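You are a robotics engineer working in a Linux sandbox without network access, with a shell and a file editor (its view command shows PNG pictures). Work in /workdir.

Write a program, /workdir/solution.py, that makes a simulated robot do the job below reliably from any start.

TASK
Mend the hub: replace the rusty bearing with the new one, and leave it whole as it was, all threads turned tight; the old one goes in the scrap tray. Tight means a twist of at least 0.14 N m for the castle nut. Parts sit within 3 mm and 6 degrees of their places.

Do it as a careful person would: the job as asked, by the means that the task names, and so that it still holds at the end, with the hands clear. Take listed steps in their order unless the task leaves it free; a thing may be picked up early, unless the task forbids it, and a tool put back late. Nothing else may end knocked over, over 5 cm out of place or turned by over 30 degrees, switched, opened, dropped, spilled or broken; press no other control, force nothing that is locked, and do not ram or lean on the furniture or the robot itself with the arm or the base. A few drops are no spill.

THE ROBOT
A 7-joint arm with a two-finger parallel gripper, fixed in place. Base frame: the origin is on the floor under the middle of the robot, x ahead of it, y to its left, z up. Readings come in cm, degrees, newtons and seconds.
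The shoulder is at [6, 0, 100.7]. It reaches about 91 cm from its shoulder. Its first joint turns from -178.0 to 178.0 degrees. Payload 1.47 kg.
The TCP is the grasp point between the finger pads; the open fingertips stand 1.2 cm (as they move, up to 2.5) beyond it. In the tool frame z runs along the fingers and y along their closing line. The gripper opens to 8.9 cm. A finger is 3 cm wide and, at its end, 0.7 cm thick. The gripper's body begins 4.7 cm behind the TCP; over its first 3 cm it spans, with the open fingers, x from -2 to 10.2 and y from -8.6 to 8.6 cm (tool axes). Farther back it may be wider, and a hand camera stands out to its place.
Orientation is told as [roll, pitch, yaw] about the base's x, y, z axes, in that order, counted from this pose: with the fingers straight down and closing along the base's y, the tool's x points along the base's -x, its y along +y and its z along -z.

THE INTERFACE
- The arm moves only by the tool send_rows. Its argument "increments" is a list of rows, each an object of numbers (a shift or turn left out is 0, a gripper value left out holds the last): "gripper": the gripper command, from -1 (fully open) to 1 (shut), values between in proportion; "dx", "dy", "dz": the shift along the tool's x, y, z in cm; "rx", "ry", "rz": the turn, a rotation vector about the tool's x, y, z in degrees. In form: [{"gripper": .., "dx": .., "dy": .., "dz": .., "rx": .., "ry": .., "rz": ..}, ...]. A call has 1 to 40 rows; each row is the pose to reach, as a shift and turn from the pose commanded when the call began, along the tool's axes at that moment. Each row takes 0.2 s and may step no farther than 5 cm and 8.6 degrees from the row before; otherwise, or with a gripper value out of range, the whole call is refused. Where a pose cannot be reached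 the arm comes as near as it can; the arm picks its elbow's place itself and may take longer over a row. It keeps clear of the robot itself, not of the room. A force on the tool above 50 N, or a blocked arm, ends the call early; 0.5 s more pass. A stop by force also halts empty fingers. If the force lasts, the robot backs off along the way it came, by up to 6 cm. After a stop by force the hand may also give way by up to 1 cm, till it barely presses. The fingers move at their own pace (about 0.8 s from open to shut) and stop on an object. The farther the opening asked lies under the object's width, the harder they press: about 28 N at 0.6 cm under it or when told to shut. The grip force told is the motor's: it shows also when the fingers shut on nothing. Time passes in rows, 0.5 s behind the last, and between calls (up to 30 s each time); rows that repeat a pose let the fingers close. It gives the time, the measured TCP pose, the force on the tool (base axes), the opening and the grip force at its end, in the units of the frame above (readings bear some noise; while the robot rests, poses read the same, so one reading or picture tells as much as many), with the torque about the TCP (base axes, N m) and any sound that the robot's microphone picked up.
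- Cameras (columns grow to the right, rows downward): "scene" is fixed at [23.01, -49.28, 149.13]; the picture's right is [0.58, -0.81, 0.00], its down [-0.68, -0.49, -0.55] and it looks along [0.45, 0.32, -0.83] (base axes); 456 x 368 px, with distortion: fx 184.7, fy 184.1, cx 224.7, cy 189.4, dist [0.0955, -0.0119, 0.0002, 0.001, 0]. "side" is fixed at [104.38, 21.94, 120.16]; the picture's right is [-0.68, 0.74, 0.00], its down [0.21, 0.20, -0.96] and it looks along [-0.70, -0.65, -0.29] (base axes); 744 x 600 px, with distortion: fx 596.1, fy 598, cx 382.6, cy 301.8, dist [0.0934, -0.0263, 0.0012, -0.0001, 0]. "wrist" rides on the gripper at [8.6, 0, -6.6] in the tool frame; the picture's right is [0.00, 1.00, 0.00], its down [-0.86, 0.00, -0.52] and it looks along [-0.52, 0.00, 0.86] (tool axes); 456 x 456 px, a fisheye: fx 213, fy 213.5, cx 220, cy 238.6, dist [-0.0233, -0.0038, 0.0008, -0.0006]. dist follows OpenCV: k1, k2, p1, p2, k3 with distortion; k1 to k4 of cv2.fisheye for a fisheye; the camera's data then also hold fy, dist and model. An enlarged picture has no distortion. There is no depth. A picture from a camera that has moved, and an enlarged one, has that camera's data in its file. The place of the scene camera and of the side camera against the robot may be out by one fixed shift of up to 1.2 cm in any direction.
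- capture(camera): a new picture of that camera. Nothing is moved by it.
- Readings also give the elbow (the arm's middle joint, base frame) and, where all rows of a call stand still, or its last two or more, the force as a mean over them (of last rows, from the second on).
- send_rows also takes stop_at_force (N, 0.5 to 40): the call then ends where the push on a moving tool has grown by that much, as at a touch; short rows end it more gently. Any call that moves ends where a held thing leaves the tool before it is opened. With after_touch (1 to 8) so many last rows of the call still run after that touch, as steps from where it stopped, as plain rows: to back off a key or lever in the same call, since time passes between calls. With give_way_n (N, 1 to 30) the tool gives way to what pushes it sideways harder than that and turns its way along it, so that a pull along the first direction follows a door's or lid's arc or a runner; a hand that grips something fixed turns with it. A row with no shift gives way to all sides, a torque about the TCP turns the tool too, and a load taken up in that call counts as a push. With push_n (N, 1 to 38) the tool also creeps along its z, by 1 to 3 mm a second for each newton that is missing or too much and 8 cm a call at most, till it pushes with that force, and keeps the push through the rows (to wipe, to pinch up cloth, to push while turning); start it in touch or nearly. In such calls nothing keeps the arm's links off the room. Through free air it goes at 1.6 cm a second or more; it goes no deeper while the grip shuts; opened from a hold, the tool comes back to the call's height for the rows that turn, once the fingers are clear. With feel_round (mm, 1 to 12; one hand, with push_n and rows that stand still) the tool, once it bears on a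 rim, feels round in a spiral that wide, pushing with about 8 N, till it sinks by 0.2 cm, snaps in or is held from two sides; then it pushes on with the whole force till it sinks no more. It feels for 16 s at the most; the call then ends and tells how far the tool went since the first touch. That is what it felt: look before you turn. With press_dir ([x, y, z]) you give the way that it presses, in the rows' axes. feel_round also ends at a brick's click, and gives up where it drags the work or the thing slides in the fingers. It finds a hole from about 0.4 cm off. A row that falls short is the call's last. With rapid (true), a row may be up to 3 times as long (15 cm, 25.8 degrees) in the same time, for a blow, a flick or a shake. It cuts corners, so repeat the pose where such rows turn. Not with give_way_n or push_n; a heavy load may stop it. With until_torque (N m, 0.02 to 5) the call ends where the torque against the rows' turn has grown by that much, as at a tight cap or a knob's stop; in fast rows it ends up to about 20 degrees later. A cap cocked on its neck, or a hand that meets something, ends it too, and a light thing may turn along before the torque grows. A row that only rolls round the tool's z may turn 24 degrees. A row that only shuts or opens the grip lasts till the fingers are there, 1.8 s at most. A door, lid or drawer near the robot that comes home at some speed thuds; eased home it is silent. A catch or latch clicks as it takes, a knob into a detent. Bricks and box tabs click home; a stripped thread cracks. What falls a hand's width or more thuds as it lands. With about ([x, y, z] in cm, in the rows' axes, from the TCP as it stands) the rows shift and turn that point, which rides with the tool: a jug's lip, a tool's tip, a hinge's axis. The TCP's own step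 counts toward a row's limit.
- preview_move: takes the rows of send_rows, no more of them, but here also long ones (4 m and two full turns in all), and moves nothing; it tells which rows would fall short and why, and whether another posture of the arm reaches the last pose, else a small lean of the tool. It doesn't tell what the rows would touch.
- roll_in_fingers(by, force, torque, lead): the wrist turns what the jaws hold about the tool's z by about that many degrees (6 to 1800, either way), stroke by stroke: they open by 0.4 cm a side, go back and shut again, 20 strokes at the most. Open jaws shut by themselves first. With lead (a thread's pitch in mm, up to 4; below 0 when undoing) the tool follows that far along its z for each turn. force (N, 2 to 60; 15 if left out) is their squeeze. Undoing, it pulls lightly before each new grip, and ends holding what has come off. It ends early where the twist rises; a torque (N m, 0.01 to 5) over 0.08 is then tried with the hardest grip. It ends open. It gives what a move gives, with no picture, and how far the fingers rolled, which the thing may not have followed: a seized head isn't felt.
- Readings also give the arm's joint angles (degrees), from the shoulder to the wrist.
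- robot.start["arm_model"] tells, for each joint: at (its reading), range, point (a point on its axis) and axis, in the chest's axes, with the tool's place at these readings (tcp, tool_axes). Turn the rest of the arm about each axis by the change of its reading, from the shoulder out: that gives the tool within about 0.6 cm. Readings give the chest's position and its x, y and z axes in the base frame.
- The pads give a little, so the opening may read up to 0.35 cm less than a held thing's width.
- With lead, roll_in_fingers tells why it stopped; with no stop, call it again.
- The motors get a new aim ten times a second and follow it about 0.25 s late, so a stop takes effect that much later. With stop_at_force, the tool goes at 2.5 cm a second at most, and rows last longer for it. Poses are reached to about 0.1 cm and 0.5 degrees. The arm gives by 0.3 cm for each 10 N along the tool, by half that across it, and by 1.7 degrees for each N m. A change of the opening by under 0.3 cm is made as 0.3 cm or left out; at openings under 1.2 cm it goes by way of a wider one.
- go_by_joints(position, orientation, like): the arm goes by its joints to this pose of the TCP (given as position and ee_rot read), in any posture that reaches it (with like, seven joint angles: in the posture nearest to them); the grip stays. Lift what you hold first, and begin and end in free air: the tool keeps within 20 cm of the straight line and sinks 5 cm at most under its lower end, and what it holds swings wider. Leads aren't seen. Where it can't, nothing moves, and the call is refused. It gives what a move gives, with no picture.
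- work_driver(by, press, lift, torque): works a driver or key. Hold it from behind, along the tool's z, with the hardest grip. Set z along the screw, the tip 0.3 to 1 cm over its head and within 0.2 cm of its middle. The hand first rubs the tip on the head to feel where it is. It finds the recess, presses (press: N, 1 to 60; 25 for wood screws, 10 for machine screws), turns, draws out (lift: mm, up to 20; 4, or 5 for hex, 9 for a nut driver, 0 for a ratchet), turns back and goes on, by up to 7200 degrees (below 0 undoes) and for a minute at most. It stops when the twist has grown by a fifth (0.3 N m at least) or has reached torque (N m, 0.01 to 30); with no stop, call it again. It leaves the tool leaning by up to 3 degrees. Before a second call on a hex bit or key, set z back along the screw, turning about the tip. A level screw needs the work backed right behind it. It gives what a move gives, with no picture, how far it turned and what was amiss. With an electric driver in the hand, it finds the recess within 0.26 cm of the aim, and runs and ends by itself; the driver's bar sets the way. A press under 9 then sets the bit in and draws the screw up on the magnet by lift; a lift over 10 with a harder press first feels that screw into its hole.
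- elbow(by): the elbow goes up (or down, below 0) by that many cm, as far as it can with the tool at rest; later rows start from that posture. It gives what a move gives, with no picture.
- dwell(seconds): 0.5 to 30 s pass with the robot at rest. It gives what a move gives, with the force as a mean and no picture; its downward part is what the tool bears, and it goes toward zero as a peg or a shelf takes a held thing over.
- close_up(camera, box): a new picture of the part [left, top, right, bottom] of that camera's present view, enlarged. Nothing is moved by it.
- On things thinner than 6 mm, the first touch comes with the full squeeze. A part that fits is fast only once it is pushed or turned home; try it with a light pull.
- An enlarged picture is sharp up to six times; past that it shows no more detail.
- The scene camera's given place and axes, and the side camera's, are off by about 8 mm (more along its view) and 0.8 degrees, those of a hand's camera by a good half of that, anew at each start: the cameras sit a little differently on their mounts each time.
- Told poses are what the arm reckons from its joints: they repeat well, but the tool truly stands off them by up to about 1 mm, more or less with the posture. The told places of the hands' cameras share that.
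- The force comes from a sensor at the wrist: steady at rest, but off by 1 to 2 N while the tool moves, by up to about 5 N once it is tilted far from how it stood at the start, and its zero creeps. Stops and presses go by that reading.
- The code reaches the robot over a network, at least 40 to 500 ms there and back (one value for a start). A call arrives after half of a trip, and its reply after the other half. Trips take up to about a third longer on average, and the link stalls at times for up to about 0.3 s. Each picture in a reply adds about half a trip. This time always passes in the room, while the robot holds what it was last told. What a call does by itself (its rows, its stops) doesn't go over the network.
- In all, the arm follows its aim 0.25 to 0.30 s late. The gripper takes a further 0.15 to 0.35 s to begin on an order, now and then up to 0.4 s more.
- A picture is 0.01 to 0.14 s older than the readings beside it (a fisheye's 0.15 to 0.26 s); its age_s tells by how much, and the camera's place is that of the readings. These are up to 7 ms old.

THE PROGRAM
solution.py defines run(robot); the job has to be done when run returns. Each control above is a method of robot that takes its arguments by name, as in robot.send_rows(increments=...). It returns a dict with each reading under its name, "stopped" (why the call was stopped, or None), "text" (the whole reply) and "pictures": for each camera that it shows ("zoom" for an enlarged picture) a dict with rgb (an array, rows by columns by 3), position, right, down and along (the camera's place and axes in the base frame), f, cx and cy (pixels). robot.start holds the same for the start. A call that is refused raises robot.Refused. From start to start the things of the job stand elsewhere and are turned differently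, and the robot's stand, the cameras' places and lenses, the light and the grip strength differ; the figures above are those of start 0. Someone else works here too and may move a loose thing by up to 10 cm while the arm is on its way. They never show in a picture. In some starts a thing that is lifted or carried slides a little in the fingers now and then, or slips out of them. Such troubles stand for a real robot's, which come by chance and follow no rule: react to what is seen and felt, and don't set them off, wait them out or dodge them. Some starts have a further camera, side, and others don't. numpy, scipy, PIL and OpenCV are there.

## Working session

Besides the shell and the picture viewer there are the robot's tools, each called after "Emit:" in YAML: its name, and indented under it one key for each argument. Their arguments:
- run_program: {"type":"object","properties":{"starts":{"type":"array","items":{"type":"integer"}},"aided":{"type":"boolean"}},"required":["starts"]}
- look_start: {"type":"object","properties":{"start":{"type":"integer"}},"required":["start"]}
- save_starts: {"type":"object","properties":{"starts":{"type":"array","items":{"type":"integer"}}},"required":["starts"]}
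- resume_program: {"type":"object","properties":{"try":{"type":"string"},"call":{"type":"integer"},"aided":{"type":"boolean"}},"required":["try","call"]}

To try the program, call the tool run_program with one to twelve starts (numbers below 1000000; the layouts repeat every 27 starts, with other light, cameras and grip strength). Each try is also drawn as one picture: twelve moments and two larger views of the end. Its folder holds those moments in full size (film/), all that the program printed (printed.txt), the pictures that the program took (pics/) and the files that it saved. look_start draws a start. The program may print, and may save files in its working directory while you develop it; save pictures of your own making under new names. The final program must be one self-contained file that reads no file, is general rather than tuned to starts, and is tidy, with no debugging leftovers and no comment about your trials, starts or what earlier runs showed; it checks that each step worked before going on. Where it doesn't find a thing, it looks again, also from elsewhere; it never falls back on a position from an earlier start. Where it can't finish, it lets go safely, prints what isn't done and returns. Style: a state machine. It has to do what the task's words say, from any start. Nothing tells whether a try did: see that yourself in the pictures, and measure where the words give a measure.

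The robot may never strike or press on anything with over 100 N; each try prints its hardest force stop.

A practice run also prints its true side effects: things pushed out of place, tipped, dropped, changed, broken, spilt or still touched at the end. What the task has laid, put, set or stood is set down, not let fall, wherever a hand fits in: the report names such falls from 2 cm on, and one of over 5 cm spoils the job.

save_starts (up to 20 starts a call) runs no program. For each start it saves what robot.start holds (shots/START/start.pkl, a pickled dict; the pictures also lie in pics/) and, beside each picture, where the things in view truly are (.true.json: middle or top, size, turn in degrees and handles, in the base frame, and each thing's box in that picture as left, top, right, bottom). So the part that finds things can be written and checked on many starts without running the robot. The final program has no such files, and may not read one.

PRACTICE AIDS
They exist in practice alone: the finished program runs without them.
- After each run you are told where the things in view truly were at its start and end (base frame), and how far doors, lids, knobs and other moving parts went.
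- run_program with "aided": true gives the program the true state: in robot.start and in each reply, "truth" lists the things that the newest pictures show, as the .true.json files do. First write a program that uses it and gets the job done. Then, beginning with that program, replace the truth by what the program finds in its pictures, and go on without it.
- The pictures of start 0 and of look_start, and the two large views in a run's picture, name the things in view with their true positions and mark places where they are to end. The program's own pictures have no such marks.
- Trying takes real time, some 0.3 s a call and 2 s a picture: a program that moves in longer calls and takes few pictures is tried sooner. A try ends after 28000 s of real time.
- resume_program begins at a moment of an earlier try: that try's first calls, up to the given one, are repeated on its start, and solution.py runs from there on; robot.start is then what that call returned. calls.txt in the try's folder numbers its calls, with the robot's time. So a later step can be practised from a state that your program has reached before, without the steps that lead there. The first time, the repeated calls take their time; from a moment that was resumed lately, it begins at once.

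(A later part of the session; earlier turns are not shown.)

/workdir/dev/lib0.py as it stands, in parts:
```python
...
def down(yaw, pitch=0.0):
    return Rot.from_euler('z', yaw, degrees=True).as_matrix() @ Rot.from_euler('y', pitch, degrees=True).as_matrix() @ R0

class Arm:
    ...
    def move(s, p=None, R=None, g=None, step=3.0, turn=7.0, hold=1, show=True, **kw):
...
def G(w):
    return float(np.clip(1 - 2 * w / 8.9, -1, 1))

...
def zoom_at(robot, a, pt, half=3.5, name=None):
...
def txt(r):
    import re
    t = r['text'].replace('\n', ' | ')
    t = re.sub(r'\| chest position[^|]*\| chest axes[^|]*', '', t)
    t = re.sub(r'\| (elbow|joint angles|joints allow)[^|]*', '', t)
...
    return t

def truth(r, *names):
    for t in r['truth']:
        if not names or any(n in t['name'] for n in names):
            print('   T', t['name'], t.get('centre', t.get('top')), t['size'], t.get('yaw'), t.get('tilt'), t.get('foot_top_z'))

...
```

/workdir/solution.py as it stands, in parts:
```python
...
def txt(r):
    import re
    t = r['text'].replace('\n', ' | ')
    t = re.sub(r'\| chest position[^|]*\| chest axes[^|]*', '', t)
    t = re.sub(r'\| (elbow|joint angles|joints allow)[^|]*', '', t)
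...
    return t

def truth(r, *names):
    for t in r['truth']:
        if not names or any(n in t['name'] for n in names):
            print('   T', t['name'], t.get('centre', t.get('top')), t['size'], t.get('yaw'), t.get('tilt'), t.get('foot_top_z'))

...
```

```bash
cd /workdir; cat runs/011_start8/printed.txt | sed -e 's/rot \[[^]]*\]//; s/T \[[^]]*\]//' | cut -c1-250
```

```text
0 85.5 t 332.5 pos [63.0, 19.92, 85.5]  F [0.0, -0.5, -5.9]  w 5.28 ff 27.6 stop None 
0 88.5 t 334.9 pos [63.04, 19.89, 88.53]  F [-0.2, -0.6, -5.8]  w 5.28 ff 27.2 stop None 
0 85.5 t 337.2 pos [63.01, 19.93, 85.45]  F [-0.3, -0.7, -5.9]  w 5.28 ff 27.2 stop None 
0 82.5 t 339.5 pos [63.0, 19.94, 82.5]  F [0.0, -0.4, -5.1]  w 5.28 ff 27.7 stop None [([63.0, 20.0, 80.6], 0)]
1 85.5 t 347.7 pos [63.02, 19.93, 85.5]  F [-0.2, -0.5, -6.1]  w 5.28 ff 27.8 stop None 
1 88.5 t 350.1 pos [63.01, 19.97, 88.5]  F [-0.1, -0.5, -5.9]  w 5.28 ff 27.9 stop None 
1 85.5 t 352.4 pos [63.04, 19.91, 85.48]  F [-0.2, -0.7, -5.8]  w 5.28 ff 27.7 stop None 
1 82.5 t 354.7 pos [63.04, 19.92, 82.5]  F [-0.3, -0.2, -5.2]  w 5.28 ff 27.7 stop None [([63.0, 20.0, 80.7], 0)]
2 85.5 t 362.4 pos [63.02, 19.95, 85.51]  F [-0.1, -0.7, -5.9]  w 5.28 ff 27.9 stop None 
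2 88.5 t 364.8 pos [63.02, 19.91, 88.48]  F [-0.2, -0.6, -5.9]  w 5.28 ff 27.9 stop None 
2 85.5 t 367.1 pos [62.99, 19.95, 85.46]  F [0.0, -0.6, -5.8]  w 5.28 ff 27.6 stop None 
2 82.5 t 369.4 pos [63.02, 20.0, 82.52]  F [-0.1, -0.3, -5.1]  w 5.28 ff 27.8 stop None [([63.0, 20.0, 80.6], 0)]
3 85.5 t 377.2 pos [63.01, 19.9, 85.56]  F [0.0, -0.6, -5.9]  w 5.32 ff 27.9 stop None 
3 88.5 t 379.6 pos [63.0, 19.98, 87.98]  F [-2.1, -1.2, 1.9]  w 1.56 ff 27.8 stop stopped in row 6: the held thing left the tool; the commanded pose is now the measured one [([63.0, 20.0, 80.6], 0)]
4 85.5 t 388.6 pos [63.08, 20.01, 85.46]  F [0.3, -0.7, -6.0]  w 5.32 ff 28.0 stop None 
4 88.5 t 390.7 pos [63.03, 19.98, 88.5]  F [-0.2, -0.5, -6.0]  w 5.32 ff 27.6 stop None 
4 85.5 t 392.9 pos [63.07, 19.97, 85.5]  F [0.0, -0.8, -5.8]  w 5.32 ff 28.1 stop None 
4 82.5 t 395.0 pos [63.08, 20.01, 82.49]  F [-0.7, -0.9, -4.4]  w 5.32 ff 27.8 stop None [([63.1, 19.9, 80.7], 0)]
5 85.5 t 402.5 pos [63.04, 19.95, 85.46]  F [-0.1, -0.4, -6.0]  w 5.32 ff 28.6 stop None 
5 88.5 t 404.7 pos [63.09, 19.98, 88.51]  F [-0.1, -0.7, -6.0]  w 5.32 ff 28.2 stop None 
5 85.5 t 406.8 pos [63.04, 19.97, 85.45]  F [0.0, -0.8, -5.9]  w 5.32 ff 27.3 stop None 
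5 82.5 t 408.9 pos [63.06, 20.0, 82.49]  F [0.3, -0.6, -5.2]  w 5.32 ff 28.0 stop None [([63.1, 19.9, 80.6], 0)]
6 85.5 t 416.6 pos [63.13, 20.0, 85.42]  F [0.0, -0.3, -6.1]  w 5.32 ff 27.2 stop None 
6 88.5 t 418.8 pos [63.08, 20.01, 88.53]  F [0.2, -0.6, -6.1]  w 5.32 ff 27.6 stop None 
6 85.5 t 420.9 pos [63.04, 19.97, 85.49]  F [0.1, -0.7, -6.1]  w 5.32 ff 27.7 stop None 
6 82.5 t 423.0 pos [63.08, 19.99, 82.5]  F [0.0, -0.5, -4.6]  w 5.32 ff 28.0 stop None [([63.1, 20.0, 80.7], 0)]
7 85.5 t 430.9 pos [63.03, 20.01, 85.5]  F [0.2, -0.7, -5.7]  w 5.32 ff 28.0 stop None 
7 88.5 t 433.1 pos [63.05, 19.98, 88.48]  F [0.3, -0.7, -6.1]  w 5.32 ff 28.6 stop None 
7 85.5 t 435.2 pos [63.04, 19.97, 85.44]  F [0.1, -0.8, -5.9]  w 5.32 ff 28.8 stop None 
7 82.5 t 437.3 pos [63.1, 19.98, 82.51]  F [0.1, -1.1, -5.2]  w 5.32 ff 27.5 stop None [([63.1, 20.0, 80.6], 0)]
8 85.5 t 445.0 pos [63.05, 19.99, 85.46]  F [0.3, -0.7, -6.2]  w 5.32 ff 28.0 stop None 
8 88.5 t 447.1 pos [63.07, 19.97, 88.5]  F [0.3, -0.9, -5.9]  w 5.32 ff 28.0 stop None 
8 85.5 t 449.2 pos [63.1, 19.95, 85.47]  F [0.2, -0.7, -5.7]  w 5.32 ff 27.9 stop None 
8 82.5 t 451.4 pos [63.02, 20.0, 82.5]  F [0.1, -0.4, -4.3]  w 5.32 ff 27.9 stop None [([63.0, 20.0, 80.6], 0)]
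9 85.5 t 459.7 pos [63.06, 19.97, 85.52]  F [0.2, -0.9, -5.9]  w 5.32 ff 27.7 stop None 
9 88.5 t 461.8 pos [63.04, 19.99, 88.52]  F [0.2, -0.8, -5.9]  w 5.32 ff 27.6 stop None 
9 85.5 t 463.9 pos [63.06, 19.98, 85.44]  F [0.1, -0.7, -5.5]  w 5.32 ff 28.0 stop None 
9 82.5 t 466.2 pos [63.07, 20.0, 82.49]  F [0.1, -0.7, -4.5]  w 5.32 ff 27.8 stop None [([63.1, 20.0, 80.6], 0)]
10 85.5 t 474.2 pos [63.03, 20.0, 85.43]  F [0.5, -0.7, -5.8]  w 5.32 ff 28.2 stop None 
10 88.5 t 476.3 pos [63.07, 19.97, 88.5]  F [0.2, -0.7, -5.9]  w 5.32 ff 27.7 stop None 
10 85.5 t 478.4 pos [63.08, 19.96, 85.48]  F [0.2, -0.8, -5.9]  w 5.32 ff 27.9 stop None 
10 82.5 t 480.5 pos [63.06, 19.99, 82.5]  F [0.2, -0.5, -4.0]  w 5.32 ff 28.0 stop None [([63.1, 20.0, 80.6], 0)]
11 85.5 t 488.1 pos [63.05, 19.97, 85.5]  F [0.2, -0.6, -6.0]  w 5.32 ff 28.0 stop None 
11 88.5 t 490.2 pos [63.08, 19.99, 88.48]  F [0.4, -0.9, -6.0]  w 5.32 ff 28.1 stop None 
11 85.5 t 492.3 pos [63.07, 19.97, 85.41]  F [0.1, -0.8, -5.9]  w 5.32 ff 27.7 stop None 
11 82.5 t 494.4 pos [63.13, 19.99, 83.22]  F [-5.2, -3.0, 6.1]  w 5.32 ff 27.9 stop None [([63.1, 20.0, 80.7], 0)]
12 85.5 t 503.3 pos [63.08, 19.96, 85.54]  F [0.3, -0.8, -5.4]  w 5.32 ff 27.7 stop None 
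12 88.5 t 505.4 pos [63.05, 20.0, 88.45]  F [0.4, -0.9, -5.8]  w 5.32 ff 27.4 stop None 
12 85.5 t 507.5 pos [63.07, 19.97, 85.47]  F [0.6, -0.8, -5.9]  w 5.32 ff 27.6 stop None 
12 82.5 t 509.6 pos [63.14, 20.03, 83.23]  F [-4.6, -2.9, 6.1]  w 5.32 ff 27.7 stop None [([63.1, 20.0, 80.6], 0)]
13 85.5 t 517.8 pos [63.08, 19.95, 85.45]  F [0.2, -0.5, -6.0]  w 5.32 ff 28.3 stop None 
13 88.5 t 519.9 pos [63.1, 20.01, 88.49]  F [0.3, -0.6, -5.9]  w 5.32 ff 28.1 stop None 
13 85.5 t 522.0 pos [63.04, 19.98, 85.48]  F [0.1, -0.9, -5.6]  w 5.32 ff 27.8 stop None 
13 82.5 t 524.2 pos [63.14, 20.02, 83.22]  F [-5.0, -3.4, 6.3]  w 5.32 ff 27.8 stop None [([63.1, 20.0, 80.6], 0)]
```

```bash
cd /workdir; cat > dev/mont.py <<'EOF'
import sys, cv2, numpy as np
out=sys.argv[1]; n=int(sys.argv[2]); sz=int(sys.argv[3])
ims=[]
for f in sys.argv[4:]:
    im=cv2.imread(f); s=sz/max(im.shape[:2]); im=cv2.resize(im,None,fx=s,fy=s,interpolation=cv2.INTER_AREA)
    c=np.zeros((sz,sz,3),np.uint8); c[:im.shape[0],:im.shape[1]]=im[:sz,:sz]
    cv2.putText(c,f.split('/')[-1][:-4],(4,14),0,0.45,(255,255,0),1); ims.append(c)
while len(ims)%n: ims.append(np.zeros_like(ims[0]))
cv2.imwrite(out,np.vstack([np.hstack(ims[i:i+n]) for i in range(0,len(ims),n)]))
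EOF
python3 dev/mont.py pics/a.png 4 340 $(ls runs/011_start8/pics/*zoom.png | tail -4)
```

```text
(no output)
```

View /workdir/pics/a.png

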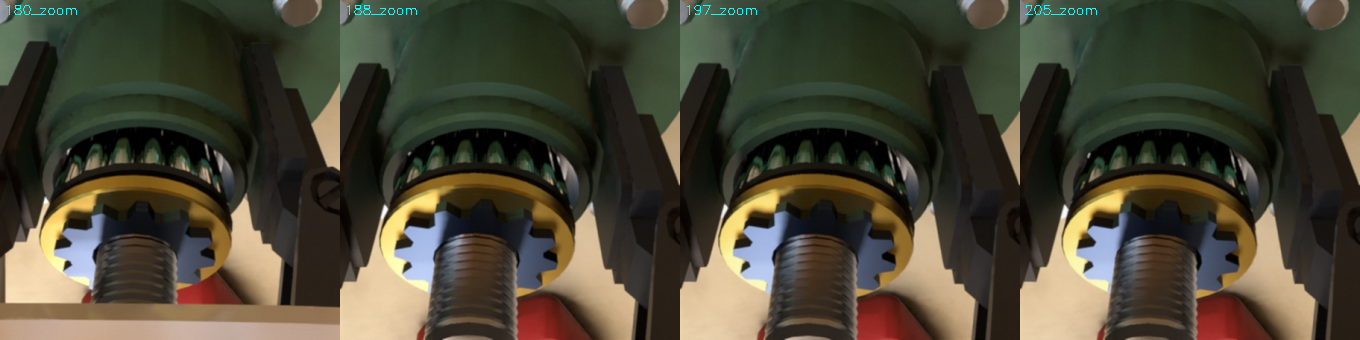

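```bash
cd /workdir; grep -n close_up runs/011_start8/calls.txt | tail -5; cat dev/lib0.py > solution.py; cat >> solution.py <<'EOF'

def run(robot):
    a = Arm(robot)
    print(txt(robot.start))
    a.p=np.array([63.1,20,82.5]); 
    Y=-90
    for k in range(2):
        a.move(g=G(7), hold=3)
        a.move([63, 20, 82.5], down(Y), step=1)
        a.move(g=1, hold=4)
        for z in (85.5, 88.5, 85.5, 82.5):
            r=a.move([63, 20, z], down(Y), step=0.5)
            truth(zoom_at(robot,a,[63,20,z]),'hub')
EOF
```

```text
140:140 466.4 s close_up
148:148 480.7 s close_up
156:156 494.6 s close_up
164:164 509.8 s close_up
172:172 524.4 s close_up
```

Emit:
resume_program:
  try: "011_start8"
  call: 155
  aided: true

```text
start 8: the program ran to its end; ended at 526 s after 22 calls; force stops 0; side effects: th hub is still touched; picture: runs/012_start8/film.png
truly, at the start (base frame, cm): new bearing middle [48.8, 1.0, 74.8], turned 144.0 degrees; flanged hub body middle [63.0, 20.0, 80.6], turned -90.0 degrees; dust cap middle [63.0, 20.0, 85.5], turned -90.0 degrees; scrap top [64.8, -10.7, 74.4], turned -63.0 degrees; copper head gasket middle [41.0, 44.0, 74.1], turned -80.0 degrees; finned cylinder middle [37.0, 10.0, 77.3], turned 0.0 degrees
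truly, at the end (base frame, cm): new bearing middle [48.8, 1.0, 74.8], turned 144.0 degrees; flanged hub body middle [62.9, 20.0, 80.6], turned -90.0 degrees; outer bearing middle [63.0, 20.0, 84.0], turned -83.0 degrees; spindle washer middle [63.0, 20.0, 85.0], turned -83.0 degrees; toothed lock washer middle [63.0, 20.0, 85.3], turned -82.0 degrees; castle nut middle [51.0, 24.0, 74.8], turned 90.0 degrees; dust cap middle [63.0, 36.0, 76.2], turned -90.0 degrees; scrap top [64.8, -10.7, 74.4], turned -63.0 degrees; leaflet middle [87.2, 7.8, 87.3], turned -90.0 degrees; finned cylinder middle [37.0, 10.0, 77.3], turned 0.0 degrees; scrap tray middle [64.8, -10.7, 75.5], turned -63.0 degrees; copper head gasket middle [41.0, 44.0, 74.1], turned -80.0 degrees
.9, 20.0, 86.6] [12.4, 12.4, 6.5] -90.0 0 [83.3, 89.8]
MOVE [63.  20.  85.5] {} -> t: 508.3 | position: [62.89, 19.93, 86.01] | ee_rot: [0.1, -0.1, -90.3] | wrist_force: [0.5, -0.7, -5.6] | wrist_torque: [0.09, 0.06, 0.0] | grip_width: 5.32 | finger_force: 27.9 
   T flanged hub body [62.9, 20.0, 83.6] [12.4, 12.4, 6.5] -90.0 0 [80.3, 86.8]
MOVE [63.  20.  82.5] {} -> t: 510.8 | position: [62.95, 19.93, 83.1] | ee_rot: [0.0, -0.1, -90.2] | wrist_force: [0.2, -0.9, -4.2] | wrist_torque: [0.11, 0.06, 0.01] | grip_width: 5.32 | finger_force: 27.9 
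   T flanged hub body [63.0, 20.0, 80.7] [12.4, 12.4, 6.5] -90.0 0 [77.4, 83.9]
MOVE [63.  20.  82.5] {} -> t: 513.2 | position: [62.88, 19.96, 83.03] | ee_rot: [0.0, -0.1, -90.2] | wrist_force: [0.2, -0.7, 0.5] | mean force: [0.41, -0.8, -0.32] | wrist_torque: [0.08, 0.01, 0.0] | grip_width: 7.0 | finger_force: 0.0 
MOVE [63.  20.  82.5] {} -> t: 514.3 | position: [62.88, 19.96, 83.03] | ee_rot: [0.1, -0.1, -90.3] | wrist_force: [0.4, -0.8, 0.5] | mean force: [0.33, -0.8, 0.23] | wrist_torque: [0.1, 0.05, 0.0] | grip_width: 7.0 | finger_force: 0.0 
MOVE [63.  20.  82.5] {} -> t: 516.4 | position: [62.9, 19.96, 83.05] | ee_rot: [0.1, -0.1, -90.3] | wrist_force: [0.3, -0.9, 0.3] | mean force: [0.36, -0.79, 0.35] | wrist_torque: [0.12, 0.04, 0.0] | grip_width: 5.32 | finger_force: 28.1 
MOVE [63.  20.  85.5] {} -> t: 518.6 | position: [62.92, 19.9, 86.07] | ee_rot: [0.0, -0.1, -90.3] | wrist_force: [0.3, -0.9, -5.7] | wrist_torque: [0.11, 0.03, 0.01] | grip_width: 5.32 | finger_force: 28.1 
   T flanged hub body [62.9, 20.0, 83.6] [12.4, 12.4, 6.5] -90.0 0 [80.4, 86.9]
MOVE [63.  20.  88.5] {} -> t: 521.0 | position: [62.89, 19.92, 89.01] | ee_rot: [0.1, -0.1, -90.3] | wrist_force: [0.3, -0.8, -5.6] | wrist_torque: [0.11, 0.03, 0.01] | grip_width: 5.32 | finger_force: 28.3 
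   T flanged hub body [62.9, 20.0, 86.6] [12.4, 12.4, 6.5] -90.0 0 [83.3, 89.8]
MOVE [63.  20.  85.5] {} -> t: 523.4 | position: [62.92, 19.89, 85.95] | ee_rot: [0.0, -0.1, -90.3] | wrist_force: [0.4, -0.7, -5.6] | wrist_torque: [0.09, 0.05, 0.01] | grip_width: 5.32 | finger_force: 28.0 
   T flanged hub body [62.9, 20.0, 83.6] [12.4, 12.4, 6.5] -90.0 0 [80.3, 86.8]
MOVE [63.  20.  82.5] {} -> t: 525.8 | position: [62.9, 19.94, 83.09] | ee_rot: [0.1, -0.1, -90.3] | wrist_force: [0.5, -0.7, -4.4] | wrist_torque: [0.1, 0.07, 0.02] | grip_width: 5.32 | finger_force: 27.7 
   T flanged hub body [62.9, 20.0, 80.6] [12.4, 12.4, 6.5] -90.0 0 [77.4, 83.9]
```

```bash
cd /workdir; cat runs/012_start8/printed.txt | cut -c1-260
```

```text
t: 494.9 | position: [63.06, 19.97, 83.35] | ee_rot: [0.0, -0.1, -90.2] | wrist_force: [-0.7, -1.2, 0.9] | wrist_torque: [0.07, 0.09, 0.01] | grip_width: 5.32 | finger_force: 28.1 
MOVE [63.1 20.  82.5] {} -> t: 497.9 | position: [63.02, 19.92, 83.33] | ee_rot: [0.0, -0.1, -90.2] | wrist_force: [0.2, -0.9, 0.5] | mean force: [0.24, -0.83, -0.31] | wrist_torque: [0.11, 0.02, 0.0] | grip_width: 7.0 | finger_force: 0.1 
MOVE [63.  20.  82.5] {} -> t: 499.0 | position: [62.92, 19.91, 83.04] | ee_rot: [0.0, -0.1, -90.2] | wrist_force: [0.2, -0.8, 0.4] | wrist_torque: [0.1, 0.02, 0.0] | grip_width: 7.0 | finger_force: 0.1 
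MOVE [63.  20.  82.5] {} -> t: 501.3 | position: [62.96, 19.92, 83.09] | ee_rot: [0.1, -0.1, -90.3] | wrist_force: [0.3, -1.2, 2.8] | mean force: [0.45, -0.8, 1.49] | wrist_torque: [0.13, 0.06, -0.01] | grip_width: 5.32 | finger_force: 28.6 
MOVE [63.  20.  85.5] {} -> t: 503.5 | position: [62.88, 19.92, 85.98] | ee_rot: [0.1, -0.1, -90.2] | wrist_force: [0.6, -0.8, -5.7] | wrist_torque: [0.1, 0.08, 0.0] | grip_width: 5.32 | finger_force: 28.3 
   T flanged hub body [62.9, 20.0, 83.6] [12.4, 12.4, 6.5] -90.0 0 [80.3, 86.8]
MOVE [63.  20.  88.5] {} -> t: 505.9 | position: [62.87, 19.94, 88.95] | ee_rot: [0.0, -0.1, -90.2] | wrist_force: [0.5, -0.8, -5.9] | wrist_torque: [0.1, 0.07, 0.0] | grip_width: 5.32 | finger_force: 27.6 
   T flanged hub body [62.9, 20.0, 86.6] [12.4, 12.4, 6.5] -90.0 0 [83.3, 89.8]
MOVE [63.  20.  85.5] {} -> t: 508.3 | position: [62.89, 19.93, 86.01] | ee_rot: [0.1, -0.1, -90.3] | wrist_force: [0.5, -0.7, -5.6] | wrist_torque: [0.09, 0.06, 0.0] | grip_width: 5.32 | finger_force: 27.9 
   T flanged hub body [62.9, 20.0, 83.6] [12.4, 12.4, 6.5] -90.0 0 [80.3, 86.8]
MOVE [63.  20.  82.5] {} -> t: 510.8 | position: [62.95, 19.93, 83.1] | ee_rot: [0.0, -0.1, -90.2] | wrist_force: [0.2, -0.9, -4.2] | wrist_torque: [0.11, 0.06, 0.01] | grip_width: 5.32 | finger_force: 27.9 
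   T flanged hub body [63.0, 20.0, 80.7] [12.4, 12.4, 6.5] -90.0 0 [77.4, 83.9]
MOVE [63.  20.  82.5] {} -> t: 513.2 | position: [62.88, 19.96, 83.03] | ee_rot: [0.0, -0.1, -90.2] | wrist_force: [0.2, -0.7, 0.5] | mean force: [0.41, -0.8, -0.32] | wrist_torque: [0.08, 0.01, 0.0] | grip_width: 7.0 | finger_force: 0.0 
MOVE [63.  20.  82.5] {} -> t: 514.3 | position: [62.88, 19.96, 83.03] | ee_rot: [0.1, -0.1, -90.3] | wrist_force: [0.4, -0.8, 0.5] | mean force: [0.33, -0.8, 0.23] | wrist_torque: [0.1, 0.05, 0.0] | grip_width: 7.0 | finger_force: 0.0 
MOVE [63.  20.  82.5] {} -> t: 516.4 | position: [62.9, 19.96, 83.05] | ee_rot: [0.1, -0.1, -90.3] | wrist_force: [0.3, -0.9, 0.3] | mean force: [0.36, -0.79, 0.35] | wrist_torque: [0.12, 0.04, 0.0] | grip_width: 5.32 | finger_force: 28.1 
MOVE [63.  20.  85.5] {} -> t: 518.6 | position: [62.92, 19.9, 86.07] | ee_rot: [0.0, -0.1, -90.3] | wrist_force: [0.3, -0.9, -5.7] | wrist_torque: [0.11, 0.03, 0.01] | grip_width: 5.32 | finger_force: 28.1 
   T flanged hub body [62.9, 20.0, 83.6] [12.4, 12.4, 6.5] -90.0 0 [80.4, 86.9]
MOVE [63.  20.  88.5] {} -> t: 521.0 | position: [62.89, 19.92, 89.01] | ee_rot: [0.1, -0.1, -90.3] | wrist_force: [0.3, -0.8, -5.6] | wrist_torque: [0.11, 0.03, 0.01] | grip_width: 5.32 | finger_force: 28.3 
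   T flanged hub body [62.9, 20.0, 86.6] [12.4, 12.4, 6.5] -90.0 0 [83.3, 89.8]
MOVE [63.  20.  85.5] {} -> t: 523.4 | position: [62.92, 19.89, 85.95] | ee_rot: [0.0, -0.1, -90.3] | wrist_force: [0.4, -0.7, -5.6] | wrist_torque: [0.09, 0.05, 0.01] | grip_width: 5.32 | finger_force: 28.0 
   T flanged hub body [62.9, 20.0, 83.6] [12.4, 12.4, 6.5] -90.0 0 [80.3, 86.8]
MOVE [63.  20.  82.5] {} -> t: 525.8 | position: [62.9, 19.94, 83.09] | ee_rot: [0.1, -0.1, -90.3] | wrist_force: [0.5, -0.7, -4.4] | wrist_torque: [0.1, 0.07, 0.02] | grip_width: 5.32 | finger_force: 27.7 
   T flanged hub body [62.9, 20.0, 80.6] [12.4, 12.4, 6.5] -90.0 0 [77.4, 83.9]
```

```bash
cd /workdir; cat > dev/lib1.py <<'EOF'
import math, re, pickle
import numpy as np
import cv2
from scipy.spatial.transform import Rotation as Rot

R0 = np.diag([-1.0, 1.0, -1.0])
UP = np.array([0, 0, 1.0])
def rot_of(ee): return Rot.from_euler('xyz', ee, degrees=True).as_matrix() @ R0
def ee_of(R): return Rot.from_matrix(R @ R0.T).as_euler('xyz', degrees=True)
def hd(a): return np.array([math.cos(math.radians(a)), math.sin(math.radians(a)), 0])
def att(a, t=0.0):
    h = hd(a); s, c = math.sin(math.radians(t)), math.cos(math.radians(t))
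    z = -c * UP + s * h; x = c * h + s * UP
    return np.column_stack([x, np.cross(z, x), z])
def G(w): return float(np.clip(1 - 2 * w / 8.9, -1, 1))
def ext(w): return float(np.interp(w, [0,2,3,4,5,6,7,8.9], [2.45,2.5,2.47,2.40,2.27,2.08,1.84,1.2]))
def txt(r):
    t = r['text'].replace('\n', ' | ')
    t = re.sub(r'\| chest position[^|]*\| chest axes[^|]*', '', t)
    t = re.sub(r'\| (elbow|joints allow|joint angles)[^|]*', '', t)
    t = t.replace("the force on the tool changed by as much as was asked; the commanded pose now lies on the row's line, as far along as the tool got", 'TOUCH')
    for a, b in (('position:', 'p'), ('ee_rot:', 'r'), ('wrist_force:', 'F'), ('wrist_torque:', 'T'), ('grip_width:', 'w'), ('finger_force:', 'ff'), ('mean force:', 'mF'), (', ', ',')): t = t.replace(a, b)
    return t
class Slip(Exception): pass
class Arm:
    def __init__(s, robot):
        s.robot = robot; s.last = robot.start; s.g = -1.0; s.sync(); s.ims = []; s.shots = []; s.verbose = True
    def sync(s):
        s.p = np.array(s.last['position'], float); s.R = rot_of(s.last['ee_rot'])
    def move(s, p=None, R=None, w=None, step=3.0, turn=7.0, hold=1, **kw):
        p = s.p if p is None else np.array(p, float)
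        R = s.R if R is None else R
        if w is not None: s.g = G(w)
        while True:
            d = s.R.T @ (p - s.p)
            rv = Rot.from_matrix(s.R.T @ R).as_rotvec(degrees=True)
            n = max(1, math.ceil(np.linalg.norm(d) / step), math.ceil(np.linalg.norm(rv) / turn))
            m = min(n, 34)
            rows = []
            for i in list(range(1, m + 1)) + [m] * hold:
                a = i / n
                rows.append(dict(gripper=s.g, dx=d[0]*a, dy=d[1]*a, dz=d[2]*a, rx=rv[0]*a, ry=rv[1]*a, rz=rv[2]*a))
            s.last = s.robot.send_rows(increments=rows, **kw)
            if s.verbose: print('M', np.round(p, 2), kw or '', txt(s.last))
            if s.last['stopped'] or 'out of reach' in s.last['text']:
                s.sync()
                if 'left the tool' in s.last['text']: raise Slip()
                return s.last
            s.p = s.p + s.R @ (d * m / n)
            s.R = s.R @ Rot.from_rotvec(rv * m / n, degrees=True).as_matrix()
            if m == n: return s.last
    def exact(s, p, R, **kw):
        s.move(p, R, **kw)
        e = np.array(p) - s.last['position']
        if np.linalg.norm(e) > 0.1:
            s.sync(); s.move(p, R)
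        return s.last
    def grip(s, w): return s.move(w=w, hold=2)
    def zoom(s, pt, half=3.5, tag=''):
        R = rot_of(s.last['ee_rot']); p = np.array(s.last['position'])
        c = p + R @ np.array([8.6, 0, -6.6])
        d = R.T @ (np.array(pt) - c)
        x, y, z = d[1], d @ [-0.8552, 0, -0.5183], d @ [-0.5183, 0, 0.8552]
        th = math.atan2(math.hypot(x, y), z); ph = math.atan2(y, x)
        u, v = 224 + 213 * th * math.cos(ph), 232 + 213 * th * math.sin(ph)
        h = min(200, max(38, 213 * half / np.linalg.norm(d)))
        u = np.clip(u, h, 456 - h); v = np.clip(v, h, 456 - h)
        r = s.robot.close_up(camera='wrist', box=[int(u - h), int(v - h), int(u + h), int(v + h)])
        s.ims.append(r['pictures']['zoom']['rgb'])
        return r
    def sheet(s, name='s.png', n=4, sz=380):
        ims = [cv2.resize(i, (sz, sz), interpolation=cv2.INTER_AREA) for i in s.ims]
        if not ims: return
        while len(ims) % n: ims.append(np.zeros_like(ims[0]))
        cv2.imwrite(name, np.vstack([np.hstack(ims[i:i + n]) for i in range(0, len(ims), n)])[:, :, ::-1])
def truth(r, *names):
    for t in r['truth']:
        if not names or any(n in t['name'] for n in names):
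            print('   T', t['name'], t.get('centre', t.get('top')), t.get('yaw'), t.get('tilt'), t.get('foot_top_z'))
def T(r, name):
    for t in r['truth']:
        if t['name'] == name: return t
EOF
cat dev/lib1.py > solution.py; cat >> solution.py <<'EOF'

def run(robot):
    a = Arm(robot)
    try: go(a, robot)
    finally: a.sheet()

def go(a, robot):
    h = T(robot.start, 'flanged hub body'); H = np.array(h['centre'][:2] + [0.]); A = h['yaw'] + 90
    az = math.degrees(math.atan2(H[1], H[0] - 6))
    U, V = hd(A), hd(A + 90)
    a.last = robot.go_by_joints(position=list(np.array([6,0,0]) + 42 * hd(az) + 108 * UP), orientation=list(ee_of(att(A, 20))), like=[az, 0, 0, 100, 0, 60, 0]); a.sync()
    print(a.last['text'])
    robot.capture(camera='wrist')
    Pc, Pn, Ph = H + 14 * V - 2 * U, H - 10 * U + 16 * V, H - 17 * U + 5 * V
    R = att(A)
    a.move(H + 91 * UP, R, w=7.5); print(a.last['text'])
    a.zoom(H + 84 * UP, 7)
    a.exact(H + 86.6 * UP, R, step=1); a.grip(0)
    a.move(H + 87.4 * UP, step=0.1); a.move(H + 91.3 * UP, step=1)
    truth(a.zoom(H + 90 * UP), 'cap')
    a.move(Pc + 91.3 * UP); a.move(Pc + 79 * UP); a.move(Pc + 76 * UP, step=0.15, stop_at_force=3); a.grip(7.5)
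    a.move(Pc + 92 * UP); a.move(H + 92 * UP, w=4)
    a.exact(H + 88.3 * UP, R, step=1)
    for k in range(3):
        a.last = r = robot.roll_in_fingers(by=-1800, force=30, torque=0.5, lead=-1.5); a.sync(); print(txt(r))
        if 'come off' in r['text']: break
    a.g = 1
    a.move(a.p + 1.5 * UP, step=0.5); a.move(H + 91.5 * UP, R)
    truth(a.zoom(H + 89.5 * UP), 'nut')
    a.move(Pn + 91.5 * UP); a.move(Pn + 78.3 * UP); a.move(Pn + 75 * UP, step=0.15, stop_at_force=3); a.grip(4)
    a.move(Pn + 92 * UP); a.move(H + 92 * UP, w=7)
    a.exact(H + 82.6 * UP, R, step=1); a.grip(0)
    a.move(H + 93 * UP, step=0.8)
    truth(a.zoom(H + 94 * UP), 'hub', 'wash', 'outer')
    a.move(Ph + 93 * UP, step=1.5); a.move(Ph + 82 * UP, step=1.5); a.move(Ph + 77 * UP, step=0.15, stop_at_force=7); a.grip(7)
    truth(a.zoom(Ph + 81 * UP), 'hub', 'wash', 'outer')
    a.move(Ph + 92 * UP); a.move(H + 92 * UP, w=6.5)
    truth(a.zoom(H + 81 * UP, 6), 'rusty')
    a.move(H + 84 * UP, step=1)
    a.move(H + 79 * UP, step=0.12, stop_at_force=3)
    truth(a.zoom(H + 78 * UP, 3.5), 'rusty')
    a.move(H + 92 * UP)
EOF
```

```text
(no output)
```

Emit:
run_program:
  starts: [0]
  aided: true

```text
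start 0: the program ran to its end; ended at 279 s after 45 calls; force stops 0; side effects: none; picture: runs/013_start0/film.png
truly, at the start (base frame, cm): new bearing middle [46.5, -39.4, 74.8], turned -29.0 degrees; flanged hub body middle [62.2, -41.0, 80.6], turned -135.0 degrees; dust cap middle [62.2, -41.0, 85.5], turned -135.0 degrees; scrap top [49.9, -55.8, 74.4], turned -151.0 degrees; copper head gasket middle [63.7, -8.4, 74.1], turned -125.0 degrees
truly, at the end (base frame, cm): new bearing middle [46.5, -39.4, 74.8], turned -29.0 degrees; flanged hub body middle [53.7, -25.4, 77.2], turned -134.0 degrees; outer bearing middle [53.8, -25.4, 80.6], turned -133.0 degrees; spindle washer middle [53.8, -25.4, 81.6], turned -133.0 degrees; toothed lock washer middle [53.8, -25.4, 81.9], turned -133.0 degrees; castle nut middle [66.4, -22.5, 76.2], turned -135.0 degrees; dust cap middle [70.6, -29.7, 76.2], turned -135.0 degrees; rusty bearing middle [62.2, -41.0, 78.2], turned -135.0 degrees; scrap top [49.9, -55.8, 74.4], turned -151.0 degrees; scrap tray middle [49.9, -55.8, 75.5], turned -151.0 degrees; leaflet middle [72.9, -68.5, 87.3], turned -141.0 degrees; finned cylinder middle [36.8, -29.7, 77.3], turned -45.0 degrees; copper head gasket middle [63.7, -8.4, 74.1], turned -125.0 degrees
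,0.0,135.3] | F [0.3,0.3,0.0] | T [-0.04,0.06,0.01] | w 7.03 | ff 0.1 
M [ 62.2 -41.   82.6]  t: 247.1 | p [62.15,-40.99,82.58] | r [-0.1,-0.1,134.8] | F [0.5,0.3,0.5] | T [-0.05,0.08,0.01] | w 7.03 | ff 0.0 
M [ 62.2 -41.   82.6]  t: 249.0 | p [62.14,-41.01,82.6] | r [0.0,0.0,134.8] | F [0.8,0.2,0.4] | mF [0.64,0.28,0.47] | T [-0.03,0.09,0.01] | w 5.48 | ff 27.6 
M [ 62.2 -41.   93. ]  t: 252.8 | p [62.13,-40.98,93.02] | r [0.0,-0.1,134.8] | F [0.4,0.2,-5.8] | T [-0.02,0.06,0.0] | w 5.48 | ff 28.0 
   T flanged hub body [62.1, -41.0, 91.0] -135.0 1 [87.7, 94.4]
   T outer bearing [62.3, -41.1, 94.4] -134.0 1 [93.5, 95.3]
   T spindle washer [62.3, -41.1, 95.4] -134.0 1 [95.2, 95.6]
   T toothed lock washer [62.3, -41.1, 95.7] -134.0 1 [95.5, 95.8]
M [ 53.71 -25.44  93.  ]  t: 256.3 | p [53.66,-25.4,93.0] | r [0.0,-0.1,134.8] | F [0.5,0.2,-5.6] | T [-0.02,0.08,0.01] | w 5.48 | ff 28.4 
M [ 53.71 -25.44  82.  ]  t: 258.9 | p [53.63,-25.37,81.96] | r [0.0,-0.1,134.8] | F [0.1,-0.3,-5.7] | T [0.04,0.02,0.02] | w 5.48 | ff 27.8 
M [ 53.71 -25.44  77.  ] {'stop_at_force': 7} t: 263.4 | p [53.68,-25.41,79.78] | r [0.0,-0.1,134.7] | F [-0.3,0.0,-4.2] | T [0.0,0.05,0.01] | w 5.48 | ff 28.0 | stopped in row 19: TOUCH
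M [ 53.68 -25.41  79.78]  t: 265.3 | p [53.69,-25.41,79.77] | r [0.0,-0.1,134.7] | F [0.2,0.0,0.3] | mF [-0.01,0.33,-0.53] | T [0.0,0.03,0.02] | w 6.96 | ff 0.1 
   T flanged hub body [53.7, -25.4, 77.2] -134.0 0 [74.0, 80.5]
   T outer bearing [53.8, -25.4, 80.6] -133.0 0 [79.8, 81.5]
   T spindle washer [53.8, -25.4, 81.6] -133.0 0 [81.5, 81.8]
   T toothed lock washer [53.8, -25.4, 81.9] -133.0 0 [81.8, 82.0]
M [ 53.71 -25.44  92.  ]  t: 267.4 | p [53.68,-25.44,92.06] | r [0.0,-0.1,134.7] | F [0.2,0.4,0.3] | T [-0.05,0.03,0.01] | w 6.96 | ff 0.1 
M [ 62.2 -41.   92. ]  t: 269.7 | p [62.22,-40.95,92.07] | r [0.0,-0.1,134.7] | F [0.3,0.2,0.4] | T [-0.02,0.05,0.01] | w 6.47 | ff 0.0 
   T rusty bearing [62.2, -41.0, 78.2] -135.0 0 [77.4, 79.0]
M [ 62.2 -41.   84. ]  t: 272.5 | p [62.19,-40.97,84.05] | r [0.0,-0.1,134.7] | F [0.2,0.1,0.7] | T [-0.01,0.03,0.01] | w 6.47 | ff 0.0 
M [ 62.2 -41.   79. ] {'stop_at_force': 3} t: 276.6 | p [62.21,-40.99,82.38] | r [0.0,-0.1,134.7] | F [-0.1,0.9,0.8] | T [-0.09,0.02,0.02] | w 6.47 | ff 0.0 | stopped in row 17: TOUCH
   T rusty bearing [62.2, -41.0, 78.2] -135.0 0 [77.4, 79.0]
M [ 62.2 -41.   92. ]  t: 278.6 | p [62.18,-40.95,92.04] | r [0.0,0.0,134.7] | F [0.2,0.4,0.5] | T [-0.05,0.03,0.01] | w 6.47 | ff 0.0
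```

```bash
cd /workdir; cat runs/013_start0/printed.txt | cut -c1-240; tail -1 runs/013_start0/calls.txt
```

```text
t: 4.0
position: [39.93, -24.75, 108.0]
ee_rot: [0.0, 19.8, 135.0]
wrist_force: [0.1, 0.4, 0.2]
wrist_torque: [-0.04, 0.02, -0.05]
grip_width: 8.88
finger_force: 0.0
joint angles: [-13.6, -28.2, -16.8, 130.1, -15.3, 58.6, 21.1]
elbow: [-3.5, 0.71, 128.92]
chest position: [-0.0, 0.0, 100.69]
chest axes: [[1.0, 0.0, 0.0], [0.0, 1.0, 0.0], [0.0, 0.0, 1.0]]
M [ 62.2 -41.   91. ]  t: 7.6 | p [62.24,-41.04,91.07] | r [0.1,0.1,135.0] | F [0.1,0.0,0.1] | T [0.01,0.01,-0.01] | w 7.49 | ff 0.1 
t: 7.6
position: [62.24, -41.04, 91.07]
ee_rot: [0.1, 0.1, 135.0]
wrist_force: [0.1, 0.0, 0.1]
wrist_torque: [0.01, 0.01, -0.01]
grip_width: 7.49
finger_force: 0.1
joint angles: [-28.5, 56.0, -18.8, 43.5, 15.5, 82.2, 3.6]
elbow: [28.98, -14.4, 113.0]
joints allow a turn about the tool's z of: [180.0, -190.0]
chest position: [-0.0, 0.0, 100.69]
chest axes: [[1.0, 0.0, 0.0], [0.0, 1.0, 0.0], [0.0, 0.0, 1.0]]
M [ 62.2 -41.   86.6]  t: 9.8 | p [62.28,-41.01,86.7] | r [0.1,0.1,135.0] | F [0.4,-0.2,0.2] | T [0.03,0.07,0.0] | w 7.49 | ff 0.1 
M [ 62.2 -41.   86.6]  t: 10.9 | p [62.18,-41.07,86.61] | r [0.1,0.1,135.0] | F [-0.1,0.1,0.1] | T [-0.01,-0.01,0.0] | w 7.49 | ff 0.0 
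M [ 62.2 -41.   86.6]  t: 12.6 | p [62.2,-41.03,86.65] | r [0.0,0.2,135.0] | F [0.9,-0.1,0.2] | mF [0.41,0.15,0.25] | T [-0.02,0.11,0.01] | w 5.48 | ff 28.0 
M [ 62.2 -41.   87.4]  t: 15.4 | p [62.15,-41.07,87.37] | r [-0.1,0.2,135.0] | F [0.2,0.3,-0.4] | T [-0.04,0.03,0.0] | w 5.48 | ff 28.1 | heard: pop
M [ 62.2 -41.   91.3]  t: 17.1 | p [62.13,-41.08,91.29] | r [-0.1,0.2,135.0] | F [0.1,-0.1,-0.5] | T [0.01,0.02,-0.01] | w 5.48 | ff 27.2 
   T dust cap [62.1, -41.1, 90.2] -135.0 1 [88.0, 92.4]
M [ 70.69 -29.69  91.3 ]  t: 19.2 | p [69.64,-30.9,91.31] | r [-0.2,0.2,135.1] | F [0.1,0.2,-0.1] | T [-0.03,0.01,0.0] | w 5.48 | ff 27.9 | out of reach,approached as far as the arm can: row 5 (row 5: the arm is stretched; short by 1.6 cm a
M [ 70.69 -29.69  79.  ]  t: 21.1 | p [70.58,-29.64,78.89] | r [-0.1,0.2,135.0] | F [0.1,-0.1,-0.5] | T [0.02,0.01,0.0] | w 5.48 | ff 27.9 
M [ 70.69 -29.69  76.  ] {'stop_at_force': 3} t: 24.7 | p [70.61,-29.7,77.32] | r [-0.1,0.2,135.0] | F [0.2,0.2,0.7] | T [-0.03,0.05,0.0] | w 5.48 | ff 27.5 | stopped in row 14: TOUCH
M [ 70.61 -29.7   77.32]  t: 26.6 | p [70.61,-29.7,77.32] | r [-0.1,0.2,135.0] | F [0.1,0.1,0.1] | mF [0.16,0.03,0.2] | T [-0.02,0.02,0.0] | w 7.49 | ff 0.0 
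M [ 70.69 -29.69  92.  ]  t: 28.4 | p [70.5,-29.64,90.99] | r [-0.1,0.5,135.0] | F [0.2,0.1,0.2] | T [-0.01,0.03,0.0] | w 7.49 | ff 0.1 | out of reach,approached as far as the arm can: row 5 (row 5: the arm is stretched; short by 1.1 cm and
M [ 62.2 -41.   92. ]  t: 30.3 | p [62.21,-40.92,91.97] | r [-0.2,0.5,135.0] | F [0.1,0.5,0.1] | T [-0.06,0.01,-0.01] | w 3.96 | ff 0.1 
M [ 62.2 -41.   88.3]  t: 32.0 | p [62.23,-41.0,88.27] | r [-0.2,-0.1,135.0] | F [0.3,-0.2,0.2] | T [0.04,0.04,0.01] | w 3.96 | ff 0.0 
t: 100.8 | p [62.29,-41.05,88.64] | r [-0.7,-0.4,-55.3] | F [0.0,0.1,0.6] | mF [0.06,0.01,0.48] | T [-0.02,0.01,0.0] | w 3.73 | ff 0.1 | fingers rolled: -890.0 | strokes: 6
t: 163.8 | p [62.26,-41.04,89.0] | r [0.3,-1.1,-55.2] | F [0.2,0.2,0.0] | mF [0.26,0.32,0.13] | T [-0.02,0.04,0.0] | w 3.73 | ff 0.0 | fingers rolled: -720.0 | strokes: 5
t: 224.6 | p [62.13,-41.04,89.7] | r [1.1,-0.3,-54.9] | F [0.3,0.0,-0.1] | T [0.01,0.06,0.0] | w 2.41 | ff 28.1 | fingers rolled: -720.0 | strokes: 5 | stopped: it has come off its thread and is still held
M [ 62.13 -41.04  91.2 ]  t: 226.1 | p [62.18,-41.0,91.25] | r [1.1,-0.2,-54.9] | F [0.4,0.2,-0.2] | T [-0.03,0.07,0.01] | w 2.41 | ff 27.6 
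M [ 62.2 -41.   91.5]  t: 232.0 | p [62.21,-40.95,91.51] | r [0.0,0.2,135.3] | F [0.3,0.1,0.2] | T [0.0,0.06,0.02] | w 2.41 | ff 27.9 
   T castle nut [62.2, -41.0, 89.5] -135.0 2 [88.7, 90.4]
M [ 66.44 -22.62  91.5 ]  t: 234.6 | p [66.39,-22.54,91.57] | r [-0.1,0.1,135.3] | F [0.6,0.1,-0.2] | T [-0.01,0.09,0.01] | w 2.41 | ff 28.1 
M [ 66.44 -22.62  78.3 ]  t: 236.7 | p [66.4,-22.52,78.3] | r [-0.1,0.0,135.3] | F [0.4,0.3,0.1] | T [-0.03,0.07,0.01] | w 2.41 | ff 28.0 
M [ 66.44 -22.62  75.  ] {'stop_at_force': 3} t: 238.1 | p [66.46,-22.56,78.22] | r [-0.1,0.0,135.3] | F [0.5,0.1,0.8] | T [-0.02,0.05,0.01] | w 2.41 | ff 27.4 | stopped in row 4: TOUCH
M [ 66.46 -22.56  78.22]  t: 239.9 | p [66.46,-22.56,78.22] | r [-0.1,0.0,135.3] | F [0.3,-0.1,0.4] | mF [0.37,0.01,0.52] | T [0.01,0.05,0.01] | w 4.03 | ff 0.1 
M [ 66.44 -22.62  92.  ]  t: 241.8 | p [66.42,-22.62,91.97] | r [-0.1,0.1,135.3] | F [0.4,0.2,0.2] | T [-0.02,0.07,0.0] | w 4.03 | ff 0.2 
M [ 62.2 -41.   92. ]  t: 244.1 | p [62.1,-40.97,92.0] | r [-0.1,0.0,135.3] | F [0.3,0.3,0.0] | T [-0.04,0.06,0.01] | w 7.03 | ff 0.1 
M [ 62.2 -41.   82.6]  t: 247.1 | p [62.15,-40.99,82.58] | r [-0.1,-0.1,134.8] | F [0.5,0.3,0.5] | T [-0.05,0.08,0.01] | w 7.03 | ff 0.0 
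M [ 62.2 -41.   82.6]  t: 249.0 | p [62.14,-41.01,82.6] | r [0.0,0.0,134.8] | F [0.8,0.2,0.4] | mF [0.64,0.28,0.47] | T [-0.03,0.09,0.01] | w 5.48 | ff 27.6 
M [ 62.2 -41.   93. ]  t: 252.8 | p [62.13,-40.98,93.02] | r [0.0,-0.1,134.8] | F [0.4,0.2,-5.8] | T [-0.02,0.06,0.0] | w 5.48 | ff 28.0 
   T flanged hub body [62.1, -41.0, 91.0] -135.0 1 [87.7, 94.4]
   T outer bearing [62.3, -41.1, 94.4] -134.0 1 [93.5, 95.3]
   T spindle washer [62.3, -41.1, 95.4] -134.0 1 [95.2, 95.6]
   T toothed lock washer [62.3, -41.1, 95.7] -134.0 1 [95.5, 95.8]
M [ 53.71 -25.44  93.  ]  t: 256.3 | p [53.66,-25.4,93.0] | r [0.0,-0.1,134.8] | F [0.5,0.2,-5.6] | T [-0.02,0.08,0.01] | w 5.48 | ff 28.4 
M [ 53.71 -25.44  82.  ]  t: 258.9 | p [53.63,-25.37,81.96] | r [0.0,-0.1,134.8] | F [0.1,-0.3,-5.7] | T [0.04,0.02,0.02] | w 5.48 | ff 27.8 
M [ 53.71 -25.44  77.  ] {'stop_at_force': 7} t: 263.4 | p [53.68,-25.41,79.78] | r [0.0,-0.1,134.7] | F [-0.3,0.0,-4.2] | T [0.0,0.05,0.01] | w 5.48 | ff 28.0 | stopped in row 19: TOUCH
M [ 53.68 -25.41  79.78]  t: 265.3 | p [53.69,-25.41,79.77] | r [0.0,-0.1,134.7] | F [0.2,0.0,0.3] | mF [-0.01,0.33,-0.53] | T [0.0,0.03,0.02] | w 6.96 | ff 0.1 
   T flanged hub body [53.7, -25.4, 77.2] -134.0 0 [74.0, 80.5]
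   T outer bearing [53.8, -25.4, 80.6] -133.0 0 [79.8, 81.5]
   T spindle washer [53.8, -25.4, 81.6] -133.0 0 [81.5, 81.8]
   T toothed lock washer [53.8, -25.4, 81.9] -133.0 0 [81.8, 82.0]
M [ 53.71 -25.44  92.  ]  t: 267.4 | p [53.68,-25.44,92.06] | r [0.0,-0.1,134.7] | F [0.2,0.4,0.3] | T [-0.05,0.03,0.01] | w 6.96 | ff 0.1 
M [ 62.2 -41.   92. ]  t: 269.7 | p [62.22,-40.95,92.07] | r [0.0,-0.1,134.7] | F [0.3,0.2,0.4] | T [-0.02,0.05,0.01] | w 6.47 | ff 0.0 
   T rusty bearing [62.2, -41.0, 78.2] -135.0 0 [77.4, 79.0]
M [ 62.2 -41.   84. ]  t: 272.5 | p [62.19,-40.97,84.05] | r [0.0,-0.1,134.7] | F [0.2,0.1,0.7] | T [-0.01,0.03,0.01] | w 6.47 | ff 0.0 
M [ 62.2 -41.   79. ] {'stop_at_force': 3} t: 276.6 | p [62.21,-40.99,82.38] | r [0.0,-0.1,134.7] | F [-0.1,0.9,0.8] | T [-0.09,0.02,0.02] | w 6.47 | ff 0.0 | stopped in row 17: TOUCH
   T rusty bearing [62.2, -41.0, 78.2] -135.0 0 [77.4, 79.0]
M [ 62.2 -41.   92. ]  t: 278.6 | p [62.18,-40.95,92.04] | r [0.0,0.0,134.7] | F [0.2,0.4,0.5] | T [-0.05,0.03,0.01] | w 6.47 | ff 0.0 
45 278.6 s send_rows
```

View /workdir/runs/013_start0/s.png

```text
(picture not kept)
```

```bash
cd /workdir; cat >> dev/lib1.py <<'EOF'
CAMS = {}
def zcam(a, cam, pt, half=8):
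    if cam not in CAMS: CAMS[cam] = a.robot.capture(camera=cam)['pictures'][cam]
    P = CAMS[cam]
    d = np.array(pt) - P['position']
    x, y, z = d @ P['right'], d @ P['down'], d @ P['along']
    k = 1 + P['dist'][0] * (x*x + y*y) / z / z
    u, v = P['cx'] + P['f'] * x / z * k, P['cy'] + P['f'] * y / z * k
    h = P['f'] * half / z
    H, W = P['rgb'].shape[:2]
    u = np.clip(u, h, W - h); v = np.clip(v, h, H - h)
    r = a.robot.close_up(camera=cam, box=[int(u - h), int(v - h), int(u + h), int(v + h)])
    a.ims.append(r['pictures']['zoom']['rgb'])
    return r
def tcp_for(c, R, w):
    return np.array(c) - R @ np.array([-1.5, 0, ext(w)])
EOF
cat dev/lib1.py > solution.py; cat >> solution.py <<'EOF'

def run(robot):
    a = Arm(robot)
    try: go(a, robot)
    finally: a.sheet()

def go(a, robot):
    H = np.array([62.2,-41.0,0]); A=-45
    U, V = hd(A), hd(A + 90)
    a.g = G(6.5)
    R = att(A, 58)
    p = tcp_for(H + 77.5*UP + 0.1*U, R, 4.6)
    a.move(p + 14*UP, R)
    a.move(p + 3*UP, R, step=1)
    a.move(p, R, step=0.15, stop_at_force=3)
    zcam(a, 'side', H + 84*UP - 6*U, 13)
    truth(a.zoom(H + 78*UP, 4), 'rusty')
    a.grip(0)
    truth(a.zoom(H + 78*UP, 4), 'rusty')
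    a.move(p + 3*UP, step=0.3, stop_at_force=5)
    a.move(p + 11*UP, step=0.5, stop_at_force=5)
    truth(a.zoom(H + 89*UP, 4), 'rusty')
    zcam(a, 'side', H + 81*UP, 8)
    zcam(a, 'side', H + 88*UP, 5)
    S = np.array([49.9,-55.8,0])
    a.move(p + 11*UP + S - H)
    a.move(p + 1*UP + S - H)
    a.move(p - 4*UP + S - H, step=0.15, stop_at_force=3)
    truth(a.zoom(S + 75*UP, 7), 'rusty')
    a.grip(6)
    truth(a.zoom(S + 75*UP, 7), 'rusty')
    a.move(a.p + 14*UP)
    zcam(a, 'scene', a.p - 6*U, 16)
EOF
```

```text
(no output)
```

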